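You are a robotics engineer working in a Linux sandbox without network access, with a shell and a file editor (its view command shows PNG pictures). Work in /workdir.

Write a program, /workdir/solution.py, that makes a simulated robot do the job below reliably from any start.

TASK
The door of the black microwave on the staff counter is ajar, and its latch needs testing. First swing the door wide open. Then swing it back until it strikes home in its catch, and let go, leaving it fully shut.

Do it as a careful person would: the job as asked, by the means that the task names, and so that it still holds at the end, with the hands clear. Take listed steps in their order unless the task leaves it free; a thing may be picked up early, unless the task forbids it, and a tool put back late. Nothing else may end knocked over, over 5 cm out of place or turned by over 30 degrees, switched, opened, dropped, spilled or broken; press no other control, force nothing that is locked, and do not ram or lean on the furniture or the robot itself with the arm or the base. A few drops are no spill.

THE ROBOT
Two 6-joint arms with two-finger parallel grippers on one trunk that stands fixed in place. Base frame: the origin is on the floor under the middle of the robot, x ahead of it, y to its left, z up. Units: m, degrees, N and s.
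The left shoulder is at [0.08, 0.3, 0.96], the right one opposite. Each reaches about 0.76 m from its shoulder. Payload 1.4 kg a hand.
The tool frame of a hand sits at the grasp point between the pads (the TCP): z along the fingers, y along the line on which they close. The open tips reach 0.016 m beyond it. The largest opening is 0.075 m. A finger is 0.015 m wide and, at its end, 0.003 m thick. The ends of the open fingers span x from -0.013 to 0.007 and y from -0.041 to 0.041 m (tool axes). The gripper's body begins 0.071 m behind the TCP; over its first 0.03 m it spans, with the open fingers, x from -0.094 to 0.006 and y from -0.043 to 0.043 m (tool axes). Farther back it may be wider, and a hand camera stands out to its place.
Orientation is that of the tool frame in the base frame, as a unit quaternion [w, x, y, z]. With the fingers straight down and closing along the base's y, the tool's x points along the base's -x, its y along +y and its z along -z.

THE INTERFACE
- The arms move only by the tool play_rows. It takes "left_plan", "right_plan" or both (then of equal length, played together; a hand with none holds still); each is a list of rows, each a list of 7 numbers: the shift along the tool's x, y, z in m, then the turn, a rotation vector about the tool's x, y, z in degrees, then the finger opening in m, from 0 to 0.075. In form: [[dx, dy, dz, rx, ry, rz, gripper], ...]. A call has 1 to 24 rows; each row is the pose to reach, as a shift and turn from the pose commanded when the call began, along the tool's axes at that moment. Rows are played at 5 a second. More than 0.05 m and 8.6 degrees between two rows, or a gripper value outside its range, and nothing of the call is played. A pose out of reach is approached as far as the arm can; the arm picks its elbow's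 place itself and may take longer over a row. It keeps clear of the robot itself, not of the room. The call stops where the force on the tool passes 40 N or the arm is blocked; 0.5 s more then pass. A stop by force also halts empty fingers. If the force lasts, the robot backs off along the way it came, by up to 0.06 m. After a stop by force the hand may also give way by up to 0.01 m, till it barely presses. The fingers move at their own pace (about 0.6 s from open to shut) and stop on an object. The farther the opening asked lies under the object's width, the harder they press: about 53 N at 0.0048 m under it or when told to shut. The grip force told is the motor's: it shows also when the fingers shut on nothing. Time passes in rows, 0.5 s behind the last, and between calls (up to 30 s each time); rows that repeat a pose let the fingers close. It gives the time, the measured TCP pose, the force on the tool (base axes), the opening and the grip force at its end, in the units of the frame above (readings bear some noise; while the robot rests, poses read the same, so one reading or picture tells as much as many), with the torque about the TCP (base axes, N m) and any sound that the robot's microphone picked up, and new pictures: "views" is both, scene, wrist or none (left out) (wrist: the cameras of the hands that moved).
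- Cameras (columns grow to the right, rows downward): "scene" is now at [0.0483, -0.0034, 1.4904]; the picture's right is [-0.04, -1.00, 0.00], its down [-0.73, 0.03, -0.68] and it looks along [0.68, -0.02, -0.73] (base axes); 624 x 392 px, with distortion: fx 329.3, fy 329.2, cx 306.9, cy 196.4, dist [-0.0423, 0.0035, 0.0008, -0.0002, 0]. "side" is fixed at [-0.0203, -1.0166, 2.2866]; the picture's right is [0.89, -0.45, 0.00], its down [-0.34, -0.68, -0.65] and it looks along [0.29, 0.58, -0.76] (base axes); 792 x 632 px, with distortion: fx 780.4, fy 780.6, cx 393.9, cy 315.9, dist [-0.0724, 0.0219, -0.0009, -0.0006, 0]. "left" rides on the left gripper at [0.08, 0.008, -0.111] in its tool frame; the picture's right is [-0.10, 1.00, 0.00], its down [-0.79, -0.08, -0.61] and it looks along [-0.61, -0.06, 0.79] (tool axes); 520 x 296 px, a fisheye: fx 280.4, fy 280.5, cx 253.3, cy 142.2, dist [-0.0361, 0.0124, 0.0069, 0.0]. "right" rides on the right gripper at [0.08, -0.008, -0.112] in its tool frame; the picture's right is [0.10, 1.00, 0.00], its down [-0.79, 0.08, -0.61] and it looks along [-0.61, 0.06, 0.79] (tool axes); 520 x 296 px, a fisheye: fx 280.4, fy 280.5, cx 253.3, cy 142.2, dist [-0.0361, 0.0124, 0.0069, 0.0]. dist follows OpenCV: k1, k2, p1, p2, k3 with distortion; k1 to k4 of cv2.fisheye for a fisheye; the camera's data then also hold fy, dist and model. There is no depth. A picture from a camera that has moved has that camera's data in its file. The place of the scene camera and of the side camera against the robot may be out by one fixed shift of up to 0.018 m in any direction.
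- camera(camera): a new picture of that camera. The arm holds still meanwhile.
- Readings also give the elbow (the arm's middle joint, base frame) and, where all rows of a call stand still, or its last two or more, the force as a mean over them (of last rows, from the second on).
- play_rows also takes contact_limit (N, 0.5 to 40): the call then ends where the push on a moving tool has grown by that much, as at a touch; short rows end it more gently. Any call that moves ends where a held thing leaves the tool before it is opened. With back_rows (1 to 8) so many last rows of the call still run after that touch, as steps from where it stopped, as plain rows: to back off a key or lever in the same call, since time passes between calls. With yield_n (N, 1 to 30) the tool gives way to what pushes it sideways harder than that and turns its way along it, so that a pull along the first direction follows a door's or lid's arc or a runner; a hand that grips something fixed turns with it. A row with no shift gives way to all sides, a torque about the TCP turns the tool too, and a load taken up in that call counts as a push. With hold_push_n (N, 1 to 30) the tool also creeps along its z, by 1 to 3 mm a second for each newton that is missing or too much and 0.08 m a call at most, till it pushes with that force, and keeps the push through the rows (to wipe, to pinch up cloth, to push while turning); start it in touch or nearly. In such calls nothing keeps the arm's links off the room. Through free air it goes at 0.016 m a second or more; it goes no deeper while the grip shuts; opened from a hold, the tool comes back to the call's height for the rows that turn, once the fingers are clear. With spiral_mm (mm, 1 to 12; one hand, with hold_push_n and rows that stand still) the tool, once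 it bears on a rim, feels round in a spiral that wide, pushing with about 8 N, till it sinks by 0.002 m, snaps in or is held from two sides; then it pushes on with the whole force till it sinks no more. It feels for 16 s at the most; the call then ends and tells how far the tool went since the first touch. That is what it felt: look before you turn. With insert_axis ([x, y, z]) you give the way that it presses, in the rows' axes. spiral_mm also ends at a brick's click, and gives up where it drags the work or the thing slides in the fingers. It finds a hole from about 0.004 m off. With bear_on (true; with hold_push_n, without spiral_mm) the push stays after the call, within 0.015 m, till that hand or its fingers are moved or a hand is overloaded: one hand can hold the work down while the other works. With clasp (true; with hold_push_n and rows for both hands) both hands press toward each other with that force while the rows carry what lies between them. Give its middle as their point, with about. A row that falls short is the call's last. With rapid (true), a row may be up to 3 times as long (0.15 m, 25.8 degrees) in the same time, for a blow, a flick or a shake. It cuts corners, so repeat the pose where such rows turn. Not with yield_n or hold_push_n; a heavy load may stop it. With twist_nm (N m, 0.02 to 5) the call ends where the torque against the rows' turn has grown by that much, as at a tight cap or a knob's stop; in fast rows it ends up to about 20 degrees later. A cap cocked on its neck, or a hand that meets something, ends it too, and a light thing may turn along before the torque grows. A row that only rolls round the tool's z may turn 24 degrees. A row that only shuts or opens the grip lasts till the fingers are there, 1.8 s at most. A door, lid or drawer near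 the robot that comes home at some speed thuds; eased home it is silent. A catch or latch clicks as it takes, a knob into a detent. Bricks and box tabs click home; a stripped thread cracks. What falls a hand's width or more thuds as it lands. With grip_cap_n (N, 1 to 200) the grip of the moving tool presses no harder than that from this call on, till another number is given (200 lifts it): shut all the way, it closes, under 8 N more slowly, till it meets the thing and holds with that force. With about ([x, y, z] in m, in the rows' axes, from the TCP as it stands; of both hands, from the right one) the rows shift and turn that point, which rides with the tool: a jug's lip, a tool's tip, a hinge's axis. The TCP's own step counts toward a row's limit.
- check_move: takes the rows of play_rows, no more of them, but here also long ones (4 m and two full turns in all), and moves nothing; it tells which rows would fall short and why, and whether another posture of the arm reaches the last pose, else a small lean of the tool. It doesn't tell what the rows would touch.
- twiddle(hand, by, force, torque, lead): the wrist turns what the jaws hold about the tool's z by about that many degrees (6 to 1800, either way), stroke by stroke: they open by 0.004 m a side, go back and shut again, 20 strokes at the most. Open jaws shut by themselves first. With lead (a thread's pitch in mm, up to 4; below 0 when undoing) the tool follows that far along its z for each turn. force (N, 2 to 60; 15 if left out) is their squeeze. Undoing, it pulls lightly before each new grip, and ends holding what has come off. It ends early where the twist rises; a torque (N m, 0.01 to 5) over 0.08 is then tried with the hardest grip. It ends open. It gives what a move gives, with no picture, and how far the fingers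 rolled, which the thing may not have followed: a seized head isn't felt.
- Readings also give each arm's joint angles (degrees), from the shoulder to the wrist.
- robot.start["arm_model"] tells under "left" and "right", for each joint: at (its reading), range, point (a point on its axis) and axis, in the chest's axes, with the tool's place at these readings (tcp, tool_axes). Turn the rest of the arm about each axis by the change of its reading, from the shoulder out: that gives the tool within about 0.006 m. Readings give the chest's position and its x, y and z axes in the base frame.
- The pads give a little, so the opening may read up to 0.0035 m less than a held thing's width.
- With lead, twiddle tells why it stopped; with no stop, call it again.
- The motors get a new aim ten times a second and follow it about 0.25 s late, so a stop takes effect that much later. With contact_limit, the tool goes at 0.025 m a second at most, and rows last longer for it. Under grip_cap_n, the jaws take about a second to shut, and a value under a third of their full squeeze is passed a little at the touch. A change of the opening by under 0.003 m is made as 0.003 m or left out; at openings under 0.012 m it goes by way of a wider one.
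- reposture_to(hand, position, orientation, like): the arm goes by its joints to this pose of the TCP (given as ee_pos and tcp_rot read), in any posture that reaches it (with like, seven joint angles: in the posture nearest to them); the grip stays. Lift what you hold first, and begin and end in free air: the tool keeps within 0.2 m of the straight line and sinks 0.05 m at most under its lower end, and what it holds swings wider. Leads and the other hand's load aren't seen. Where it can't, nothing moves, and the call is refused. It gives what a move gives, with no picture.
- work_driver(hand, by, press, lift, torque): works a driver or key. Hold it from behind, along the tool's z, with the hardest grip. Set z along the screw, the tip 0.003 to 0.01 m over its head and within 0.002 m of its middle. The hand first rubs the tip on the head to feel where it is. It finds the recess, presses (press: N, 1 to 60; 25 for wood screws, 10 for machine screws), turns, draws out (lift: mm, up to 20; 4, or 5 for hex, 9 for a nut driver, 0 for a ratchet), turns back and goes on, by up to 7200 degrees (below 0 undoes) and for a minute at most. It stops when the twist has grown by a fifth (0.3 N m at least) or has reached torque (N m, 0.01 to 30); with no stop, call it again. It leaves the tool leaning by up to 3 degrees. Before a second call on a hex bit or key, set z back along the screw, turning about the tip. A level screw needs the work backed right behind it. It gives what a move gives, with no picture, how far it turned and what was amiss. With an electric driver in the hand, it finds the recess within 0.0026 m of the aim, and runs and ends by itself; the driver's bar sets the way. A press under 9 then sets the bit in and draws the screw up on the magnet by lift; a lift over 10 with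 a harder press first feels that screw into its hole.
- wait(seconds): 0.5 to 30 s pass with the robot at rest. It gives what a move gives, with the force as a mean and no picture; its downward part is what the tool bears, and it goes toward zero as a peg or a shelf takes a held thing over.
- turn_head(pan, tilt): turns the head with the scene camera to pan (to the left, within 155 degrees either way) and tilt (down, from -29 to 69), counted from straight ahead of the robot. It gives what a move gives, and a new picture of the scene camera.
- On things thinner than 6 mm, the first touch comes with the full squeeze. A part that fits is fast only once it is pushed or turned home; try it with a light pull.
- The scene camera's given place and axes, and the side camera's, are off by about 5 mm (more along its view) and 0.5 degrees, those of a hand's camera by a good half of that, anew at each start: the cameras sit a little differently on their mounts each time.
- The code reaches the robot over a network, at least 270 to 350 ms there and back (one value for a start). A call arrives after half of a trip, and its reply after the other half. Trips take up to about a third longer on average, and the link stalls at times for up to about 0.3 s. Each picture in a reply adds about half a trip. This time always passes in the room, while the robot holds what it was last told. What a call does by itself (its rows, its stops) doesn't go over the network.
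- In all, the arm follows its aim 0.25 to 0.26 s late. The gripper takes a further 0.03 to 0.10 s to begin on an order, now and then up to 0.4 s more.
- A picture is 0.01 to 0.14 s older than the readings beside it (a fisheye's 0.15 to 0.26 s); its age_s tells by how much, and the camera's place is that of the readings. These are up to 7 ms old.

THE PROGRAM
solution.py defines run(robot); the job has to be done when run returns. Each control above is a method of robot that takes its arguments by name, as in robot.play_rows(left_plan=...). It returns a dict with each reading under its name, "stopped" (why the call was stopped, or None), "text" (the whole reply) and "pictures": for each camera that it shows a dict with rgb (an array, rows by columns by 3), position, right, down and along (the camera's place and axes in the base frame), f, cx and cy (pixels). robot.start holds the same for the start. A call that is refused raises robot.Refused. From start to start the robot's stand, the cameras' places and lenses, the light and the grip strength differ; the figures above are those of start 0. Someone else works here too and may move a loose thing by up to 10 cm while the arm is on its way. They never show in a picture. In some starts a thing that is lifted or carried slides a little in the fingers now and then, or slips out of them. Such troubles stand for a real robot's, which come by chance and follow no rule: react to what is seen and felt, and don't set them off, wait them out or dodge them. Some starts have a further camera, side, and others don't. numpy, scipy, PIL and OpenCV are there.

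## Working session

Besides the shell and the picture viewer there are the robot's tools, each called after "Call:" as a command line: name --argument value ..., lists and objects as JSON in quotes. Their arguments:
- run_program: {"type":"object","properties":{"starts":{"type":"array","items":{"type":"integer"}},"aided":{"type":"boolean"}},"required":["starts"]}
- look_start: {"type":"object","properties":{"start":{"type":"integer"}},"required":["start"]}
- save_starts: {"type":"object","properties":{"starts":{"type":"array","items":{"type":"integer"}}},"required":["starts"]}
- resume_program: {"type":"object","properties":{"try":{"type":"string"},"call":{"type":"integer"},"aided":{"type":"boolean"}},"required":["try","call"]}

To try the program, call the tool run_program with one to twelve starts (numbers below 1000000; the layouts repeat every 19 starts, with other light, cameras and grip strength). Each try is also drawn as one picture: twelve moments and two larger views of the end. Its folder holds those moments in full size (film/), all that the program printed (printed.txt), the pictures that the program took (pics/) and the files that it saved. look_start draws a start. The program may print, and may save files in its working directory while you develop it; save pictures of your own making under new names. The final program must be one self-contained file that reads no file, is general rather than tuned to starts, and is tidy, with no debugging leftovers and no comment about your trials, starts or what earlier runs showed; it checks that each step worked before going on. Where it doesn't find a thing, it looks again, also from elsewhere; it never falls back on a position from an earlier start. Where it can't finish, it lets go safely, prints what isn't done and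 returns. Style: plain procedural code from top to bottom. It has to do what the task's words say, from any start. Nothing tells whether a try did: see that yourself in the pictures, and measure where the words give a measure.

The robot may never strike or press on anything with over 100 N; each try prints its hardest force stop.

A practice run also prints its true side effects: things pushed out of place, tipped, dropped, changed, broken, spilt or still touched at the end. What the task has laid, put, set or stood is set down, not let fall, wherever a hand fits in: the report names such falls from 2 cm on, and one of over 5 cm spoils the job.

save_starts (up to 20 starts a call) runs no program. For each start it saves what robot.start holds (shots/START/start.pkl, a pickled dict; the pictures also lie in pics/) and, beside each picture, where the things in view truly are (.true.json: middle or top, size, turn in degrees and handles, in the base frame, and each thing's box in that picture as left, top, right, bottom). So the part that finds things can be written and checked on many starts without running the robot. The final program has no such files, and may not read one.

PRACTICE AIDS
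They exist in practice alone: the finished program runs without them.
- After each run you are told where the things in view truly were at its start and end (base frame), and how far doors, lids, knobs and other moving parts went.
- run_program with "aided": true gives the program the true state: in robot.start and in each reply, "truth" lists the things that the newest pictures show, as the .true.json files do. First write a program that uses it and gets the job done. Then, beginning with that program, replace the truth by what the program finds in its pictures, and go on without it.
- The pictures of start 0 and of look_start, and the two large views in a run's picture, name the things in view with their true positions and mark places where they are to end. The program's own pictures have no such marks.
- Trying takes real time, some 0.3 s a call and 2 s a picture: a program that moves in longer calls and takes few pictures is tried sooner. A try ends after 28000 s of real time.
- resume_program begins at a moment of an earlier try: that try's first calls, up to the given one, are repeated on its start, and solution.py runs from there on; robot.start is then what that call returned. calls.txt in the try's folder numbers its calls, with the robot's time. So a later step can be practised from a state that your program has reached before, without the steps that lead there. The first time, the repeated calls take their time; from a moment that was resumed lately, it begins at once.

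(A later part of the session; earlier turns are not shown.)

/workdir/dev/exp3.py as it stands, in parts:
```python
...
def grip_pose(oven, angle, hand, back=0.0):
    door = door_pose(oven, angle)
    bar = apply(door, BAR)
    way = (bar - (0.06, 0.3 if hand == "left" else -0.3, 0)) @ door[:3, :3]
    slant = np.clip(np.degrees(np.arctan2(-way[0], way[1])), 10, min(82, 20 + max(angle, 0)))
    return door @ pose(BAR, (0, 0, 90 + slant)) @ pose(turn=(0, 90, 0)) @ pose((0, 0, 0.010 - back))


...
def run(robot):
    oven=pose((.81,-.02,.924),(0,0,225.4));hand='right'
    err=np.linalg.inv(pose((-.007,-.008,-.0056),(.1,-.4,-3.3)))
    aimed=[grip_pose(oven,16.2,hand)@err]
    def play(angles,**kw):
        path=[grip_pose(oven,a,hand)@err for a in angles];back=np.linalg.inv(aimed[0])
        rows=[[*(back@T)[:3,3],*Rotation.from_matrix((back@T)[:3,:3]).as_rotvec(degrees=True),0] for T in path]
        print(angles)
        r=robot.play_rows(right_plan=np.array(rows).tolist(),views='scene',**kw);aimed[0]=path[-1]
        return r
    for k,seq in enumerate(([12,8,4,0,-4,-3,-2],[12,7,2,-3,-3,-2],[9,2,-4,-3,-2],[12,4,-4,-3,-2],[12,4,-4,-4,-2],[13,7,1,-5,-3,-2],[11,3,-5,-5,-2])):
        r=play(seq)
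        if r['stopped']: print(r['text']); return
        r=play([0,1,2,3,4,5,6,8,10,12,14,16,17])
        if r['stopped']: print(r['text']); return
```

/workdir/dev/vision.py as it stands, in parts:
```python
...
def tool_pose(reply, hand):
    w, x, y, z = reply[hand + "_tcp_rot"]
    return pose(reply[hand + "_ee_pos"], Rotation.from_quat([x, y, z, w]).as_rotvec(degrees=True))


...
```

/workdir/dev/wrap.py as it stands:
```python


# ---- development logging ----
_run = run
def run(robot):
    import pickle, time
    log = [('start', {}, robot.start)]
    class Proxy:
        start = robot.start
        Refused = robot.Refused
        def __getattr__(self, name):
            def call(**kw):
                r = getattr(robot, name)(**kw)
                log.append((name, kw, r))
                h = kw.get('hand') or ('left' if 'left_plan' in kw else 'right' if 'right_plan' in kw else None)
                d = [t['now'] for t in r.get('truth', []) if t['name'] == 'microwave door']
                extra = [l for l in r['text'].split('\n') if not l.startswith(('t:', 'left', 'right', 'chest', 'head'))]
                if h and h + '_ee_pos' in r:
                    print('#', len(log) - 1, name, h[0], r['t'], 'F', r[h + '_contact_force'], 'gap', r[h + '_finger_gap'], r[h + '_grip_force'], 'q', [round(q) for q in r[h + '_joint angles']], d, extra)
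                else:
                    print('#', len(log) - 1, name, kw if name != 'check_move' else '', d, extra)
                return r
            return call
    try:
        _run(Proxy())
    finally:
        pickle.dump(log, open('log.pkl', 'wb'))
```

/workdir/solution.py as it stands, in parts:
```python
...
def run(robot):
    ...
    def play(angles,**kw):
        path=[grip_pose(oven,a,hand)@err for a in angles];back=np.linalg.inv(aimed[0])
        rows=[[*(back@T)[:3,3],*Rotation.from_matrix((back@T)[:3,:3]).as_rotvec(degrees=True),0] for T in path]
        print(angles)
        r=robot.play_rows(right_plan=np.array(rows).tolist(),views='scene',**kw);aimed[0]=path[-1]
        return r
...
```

View /tmp/a.png

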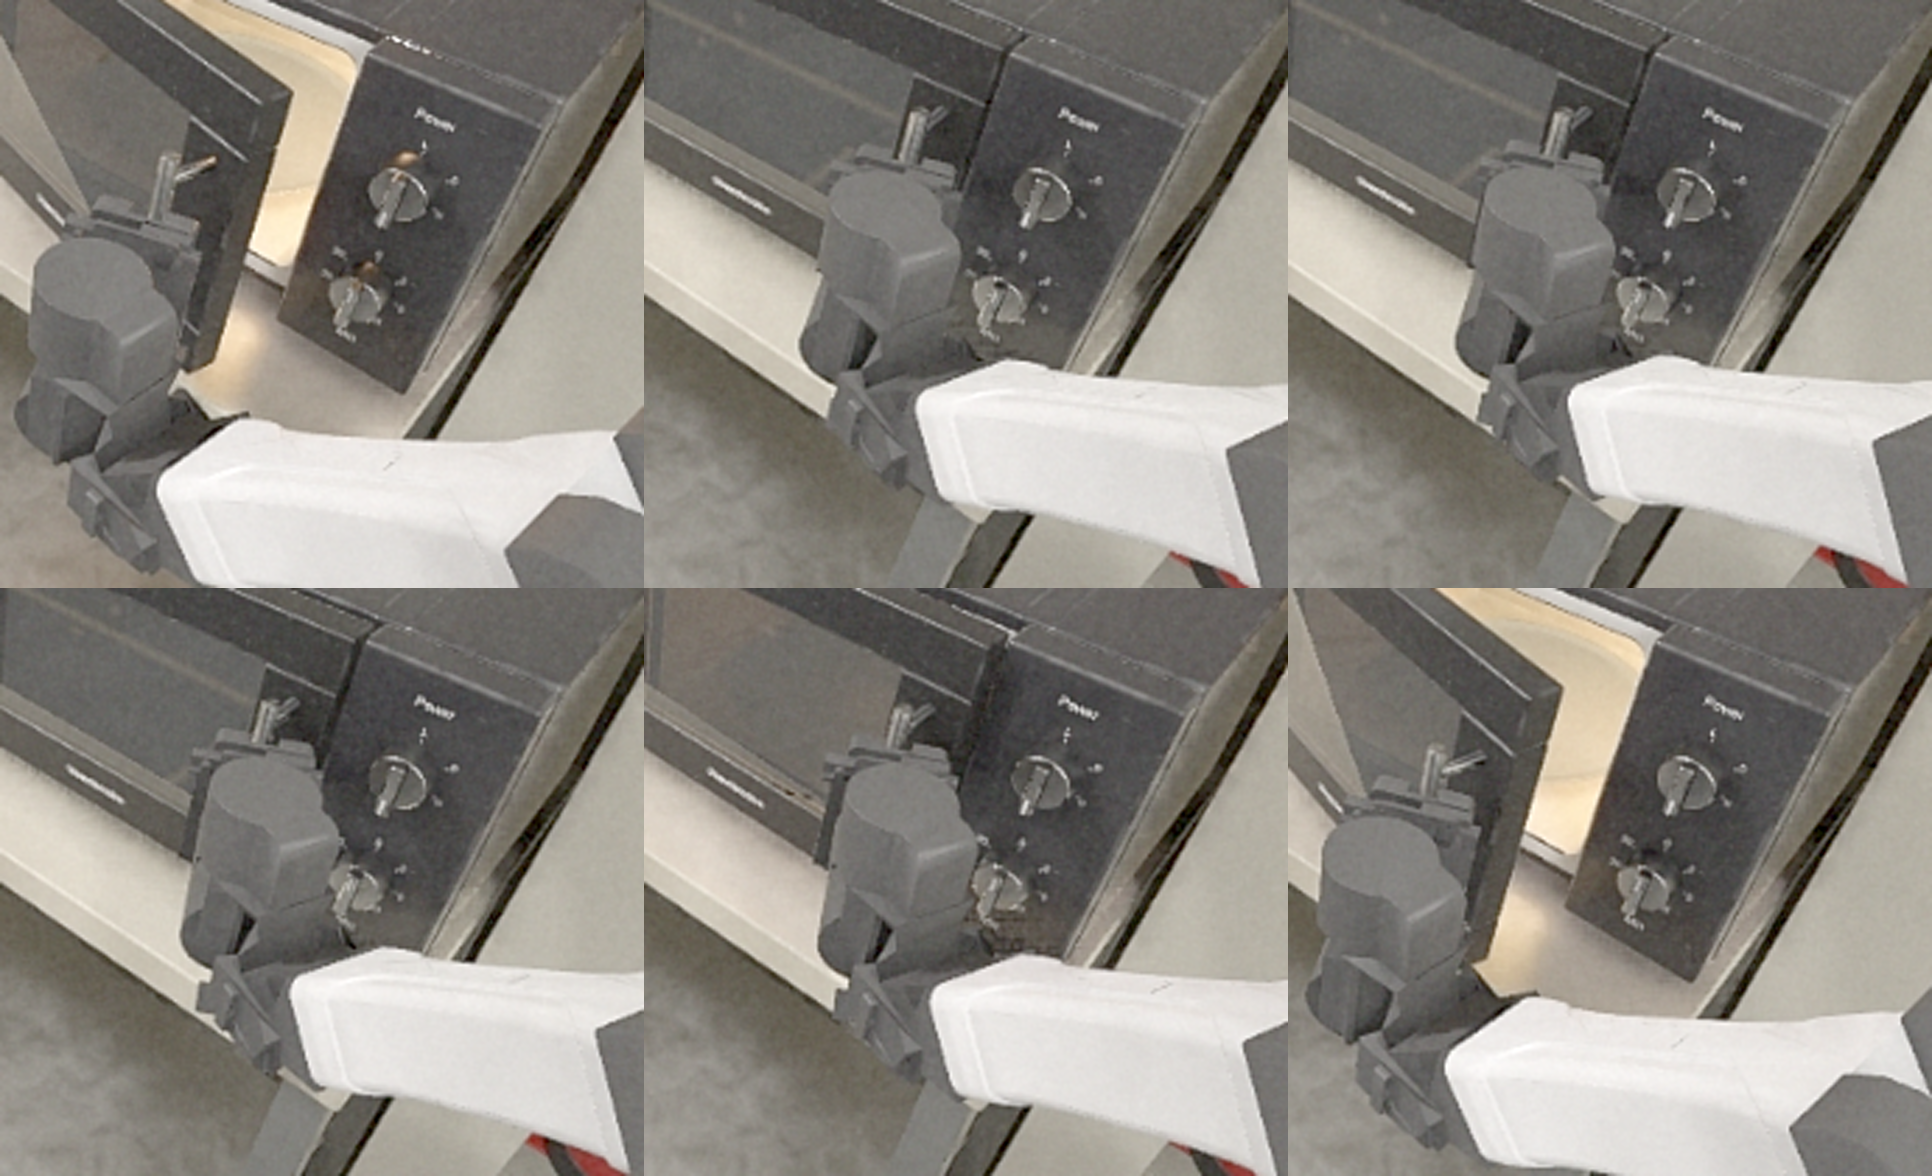

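```bash
cd /workdir/dev; python3 - <<'EOF'
s=open('exp3.py').read()
s=s.replace("slant = np.clip(np.degrees(np.arctan2(-way[0], way[1])), 10, min(82, 20 + max(angle, 0)))","slant = 36.2")
a=s.index("    for k,seq in")
s=s[:a]+'''    for k,seq in enumerate(([12,4,-4,-2,-2],[10,-3,-2,-2],[-1,-2,-2],[-3,-2,-2],[11,-5,-2,-2],[-5,-2,-2])):
        r=play([17,18,19,20,21,22] if k==0 else [0,1,2,3,4,5,6,8,10,12,14,16,18,20,22])
        if r['stopped']: print(r['text']); return
        r=play(([18] if k==0 else [])+seq,rapid=True)
        if r['stopped']: print(r['text']); return
'''
open('exp4.py','w').write(s)
EOF
cat vision.py exp4.py wrap.py > ../solution.py
```

```text
(no output)
```

Call:
resume_program --try "004_start2" --call 31 --aided true

```text
start 2: the program ran to its end; ended at 87 s after 2 calls; force stops 1, the hardest at 40 N; side effects: microwave door is still touched; picture: runs/006_start2/film.png
truly, at the start (base frame, m): microwave door middle [0.664, -0.089, 1.041], turned to 25.0 degrees (shut 0.0, open 100.0); microwave timer dial middle [0.527, -0.291, 0.997], turned to -0.0 degrees (shut 0.0, open 300.0); microwave power dial middle [0.527, -0.291, 1.094], turned to 180.0 degrees (shut 0.0, open 180.0)
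truly, at the end (base frame, m): microwave door middle [0.709, -0.148, 1.041], turned to 0.0 degrees (shut 0.0, open 100.0); microwave timer dial middle [0.527, -0.291, 0.997], turned to -0.0 degrees (shut 0.0, open 300.0); microwave power dial middle [0.527, -0.291, 1.094], turned to 180.0 degrees (shut 0.0, open 180.0); microwave turntable middle [0.82, -0.272, 0.948], turned to 0.0 degrees (shut 0.0, open 90.0)
truly, parts that move: microwave door turns from 0 (shut) to 100 (open) degrees: 25 at the start, -0 to 25 on the way, 0 at the end; microwave timer dial turns from 0 (shut) to 300 (open) degrees: -0 at the start, -0 to -0 on the way, -0 at the end; microwave power dial turns from 0 (shut) to 180 (open) degrees: 180 at the start, 180 to 180 on the way, 180 at the end; microwave turntable turns from 0 (shut) to 90 (open) degrees: 0 at the start, 0 to 0 on the way, 0 at the end
[17, 18, 19, 20, 21, 22]
# 1 play_rows r 84.7 F [-3.4, -4.2, -0.5] gap 0.0106 22.9 q [40, 22, 0, 112, -42, 160, 4] [20.8] []
[18, 12, 4, -4, -2, -2]
# 2 play_rows r 86.7 F [0.0, -0.8, 0.7] gap 0.0105 23.2 q [18, 14, 0, 123, -47, 118, 2] [-0.0] ['heard: click', 'stops so far: 1, the hardest at 40 N', 'stopped in row 5 (right hand): the force on the tool passed its limit at 40 N (the readings are from after the stop); the commanded pose is now the measured one']
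t: 86.7
left_ee_pos: [0.3601, 0.2477, 1.0461]
left_tcp_rot: [0.714, -0.002, 0.7, -0.004]
left_contact_force: [-0.6, -0.8, -0.9]
left_torque: [0.03, -0.01, -0.03]
left_finger_gap: 0.0398
left_grip_force: 0.2
left_joint angles: [21.1, -48.8, 0.0, 163.7, -26.0, 110.9, 0.1]
left_elbow: [-0.1071, 0.3639, 1.1338]
right_ee_pos: [0.575, -0.2161, 1.033]
right_tcp_rot: [0.704, 0.075, 0.704, -0.052]
right_contact_force: [0.0, -0.8, 0.7]
right_torque: [-0.02, 0.2, 0.08]
right_finger_gap: 0.0105
right_grip_force: 23.2
right_joint angles: [17.7, 14.0, 0.0, 123.0, -46.8, 118.1, 2.0]
right_elbow: [0.14, -0.2739, 1.2162]
right joints allow a turn about the tool's z of: [110.0, -120.0]
chest position: [0.0, -0.0001, 0.9601]
chest axes: [[1.0, 0.0, 0.0], [0.0, 1.0, 0.0], [0.0, 0.0, 1.0]]
head pan, tilt: [0.3, 42.1]
heard: click
stops so far: 1, the hardest at 40 N
stopped in row 5 (right hand): the force on the tool passed its limit at 40 N (the readings are from after the stop); the commanded pose is now the measured one
```

```bash
cd /workdir; head -30 runs/006_start2/printed.txt | cut -c1-260
```

```text
[17, 18, 19, 20, 21, 22]
# 1 play_rows r 84.7 F [-3.4, -4.2, -0.5] gap 0.0106 22.9 q [40, 22, 0, 112, -42, 160, 4] [20.8] []
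[18, 12, 4, -4, -2, -2]
# 2 play_rows r 86.7 F [0.0, -0.8, 0.7] gap 0.0105 23.2 q [18, 14, 0, 123, -47, 118, 2] [-0.0] ['heard: click', 'stops so far: 1, the hardest at 40 N', 'stopped in row 5 (right hand): the force on the tool passed its limit at 40 N (the readings are from after 
t: 86.7
left_ee_pos: [0.3601, 0.2477, 1.0461]
left_tcp_rot: [0.714, -0.002, 0.7, -0.004]
left_contact_force: [-0.6, -0.8, -0.9]
left_torque: [0.03, -0.01, -0.03]
left_finger_gap: 0.0398
left_grip_force: 0.2
left_joint angles: [21.1, -48.8, 0.0, 163.7, -26.0, 110.9, 0.1]
left_elbow: [-0.1071, 0.3639, 1.1338]
right_ee_pos: [0.575, -0.2161, 1.033]
right_tcp_rot: [0.704, 0.075, 0.704, -0.052]
right_contact_force: [0.0, -0.8, 0.7]
right_torque: [-0.02, 0.2, 0.08]
right_finger_gap: 0.0105
right_grip_force: 23.2
right_joint angles: [17.7, 14.0, 0.0, 123.0, -46.8, 118.1, 2.0]
right_elbow: [0.14, -0.2739, 1.2162]
right joints allow a turn about the tool's z of: [110.0, -120.0]
chest position: [0.0, -0.0001, 0.9601]
chest axes: [[1.0, 0.0, 0.0], [0.0, 1.0, 0.0], [0.0, 0.0, 1.0]]
head pan, tilt: [0.3, 42.1]
heard: click
stops so far: 1, the hardest at 40 N
stopped in row 5 (right hand): the force on the tool passed its limit at 40 N (the readings are from after the stop); the commanded pose is now the measured one
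```

```bash
cd /workdir/dev; python3 - <<'EOF'
s=open('exp4.py').read()
a=s.index("    for k,seq in")
s=s[:a]+'''    for k,seq in enumerate(([20,16,10,4,-2,-2],[18,9,-1.5,-1.5],[13,-1.5,-1.5],[-1.5,-1.5],[-2.5,-1,-1])):
        r=play([17,18,19,20,21,22] if k==0 else [0,1,2,3,4,5,6,8,10,12,14,16,18,20,22])
        r=play(seq,rapid=True)
'''
s=s.replace("aimed[0]=path[-1]","aimed[0]=tool_pose(r,hand) if r['stopped'] else path[-1]").replace("views='scene',","views='wrist',")
open('exp4.py','w').write(s)
EOF
cat vision.py exp4.py wrap.py > ../solution.py
```

```text
(no output)
```

Call:
resume_program --try "004_start2" --call 31 --aided true

```text
start 2: the program ran to its end; ended at 111 s after 10 calls; force stops 1, the hardest at 40 N; side effects: microwave door is still touched; picture: runs/007_start2/film.png
truly, at the start (base frame, m): microwave door middle [0.664, -0.089, 1.041], turned to 25.0 degrees (shut 0.0, open 100.0); microwave timer dial middle [0.527, -0.291, 0.997], turned to -0.0 degrees (shut 0.0, open 300.0); microwave power dial middle [0.527, -0.291, 1.094], turned to 180.0 degrees (shut 0.0, open 180.0)
truly, at the end (base frame, m): microwave door middle [0.708, -0.148, 1.041], turned to 0.1 degrees (shut 0.0, open 100.0); microwave timer dial middle [0.527, -0.291, 0.997], turned to -0.0 degrees (shut 0.0, open 300.0); microwave power dial middle [0.527, -0.291, 1.094], turned to 180.0 degrees (shut 0.0, open 180.0); microwave turntable middle [0.82, -0.272, 0.948], turned to 0.0 degrees (shut 0.0, open 90.0)
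truly, parts that move: microwave door turns from 0 (shut) to 100 (open) degrees: 25 at the start, -0 to 25 on the way, 0.1 at the end; microwave timer dial turns from 0 (shut) to 300 (open) degrees: -0 at the start, -0 to -0 on the way, -0 at the end; microwave power dial turns from 0 (shut) to 180 (open) degrees: 180 at the start, 180 to 180 on the way, 180 at the end; microwave turntable turns from 0 (shut) to 90 (open) degrees: 0 at the start, 0 to 0 on the way, 0 at the end
[17, 18, 19, 20, 21, 22]
# 1 play_rows r 84.7 F [-3.4, -4.2, -0.5] gap 0.0106 22.9 q [40, 22, 0, 112, -42, 160, 4] [20.8] []
[20, 16, 10, 4, -2, -2]
# 2 play_rows r 86.9 F [-13.7, 2.2, 0.9] gap 0.0105 21.1 q [16, 13, 0, 124, -46, 113, 2] [-0.0] ['heard: click']
[0, 1, 2, 3, 4, 5, 6, 8, 10, 12, 14, 16, 18, 20, 22]
# 3 play_rows r 90.9 F [-6.4, -4.2, 0.0] gap 0.0105 23.8 q [40, 23, 0, 111, -42, 161, 5] [21.4] []
[18, 9, -1.5, -1.5]
# 4 play_rows r 92.8 F [1.3, 0.2, -1.3] gap 0.0103 22.1 q [18, 14, 0, 123, -47, 118, 2] [-0.0] ['heard: click', 'stops so far: 1, the hardest at 40 N', 'stopped in row 4 (right hand): the force on the tool passed its limit at 40 N (the readings are from after the stop); the commanded pose is now the measured one']
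[0, 1, 2, 3, 4, 5, 6, 8, 10, 12, 14, 16, 18, 20, 22]
# 5 play_rows r 96.8 F [0.8, -1.4, -0.3] gap 0.0103 22.9 q [40, 23, 0, 111, -42, 160, 4] [21.8] ['stops so far: 1, the hardest at 40 N']
[13, -1.5, -1.5]
# 6 play_rows r 99.0 F [-4.0, 2.1, 2.6] gap 0.01 23.7 q [16, 14, 0, 123, -46, 114, 2] [-0.0] ['heard: click', 'stops so far: 1, the hardest at 40 N']
[0, 1, 2, 3, 4, 5, 6, 8, 10, 12, 14, 16, 18, 20, 22]
# 7 play_rows r 103.0 F [-3.7, -6.4, 0.9] gap 0.01 23.4 q [40, 23, 0, 111, -42, 160, 5] [22.0] ['stops so far: 1, the hardest at 40 N']
[-1.5, -1.5]
# 8 play_rows r 104.5 F [1.3, 1.2, 0.3] gap 0.0097 22.4 q [16, 14, 0, 123, -46, 112, 2] [-0.0] ['heard: click', 'stops so far: 1, the hardest at 40 N']
[0, 1, 2, 3, 4, 5, 6, 8, 10, 12, 14, 16, 18, 20, 22]
# 9 play_rows r 108.5 F [-0.7, -3.1, 0.6] gap 0.0097 21.6 q [40, 23, 0, 111, -42, 159, 5] [22.5] ['stops so far: 1, the hardest at 40 N']
[-2.5, -1, -1]
# 10 play_rows r 110.6 F [3.1, -0.8, 0.3] gap 0.0096 23.4 q [16, 15, 0, 123, -48, 113, 2] [0.1] ['heard: click', 'stops so far: 1, the hardest at 40 N']
```

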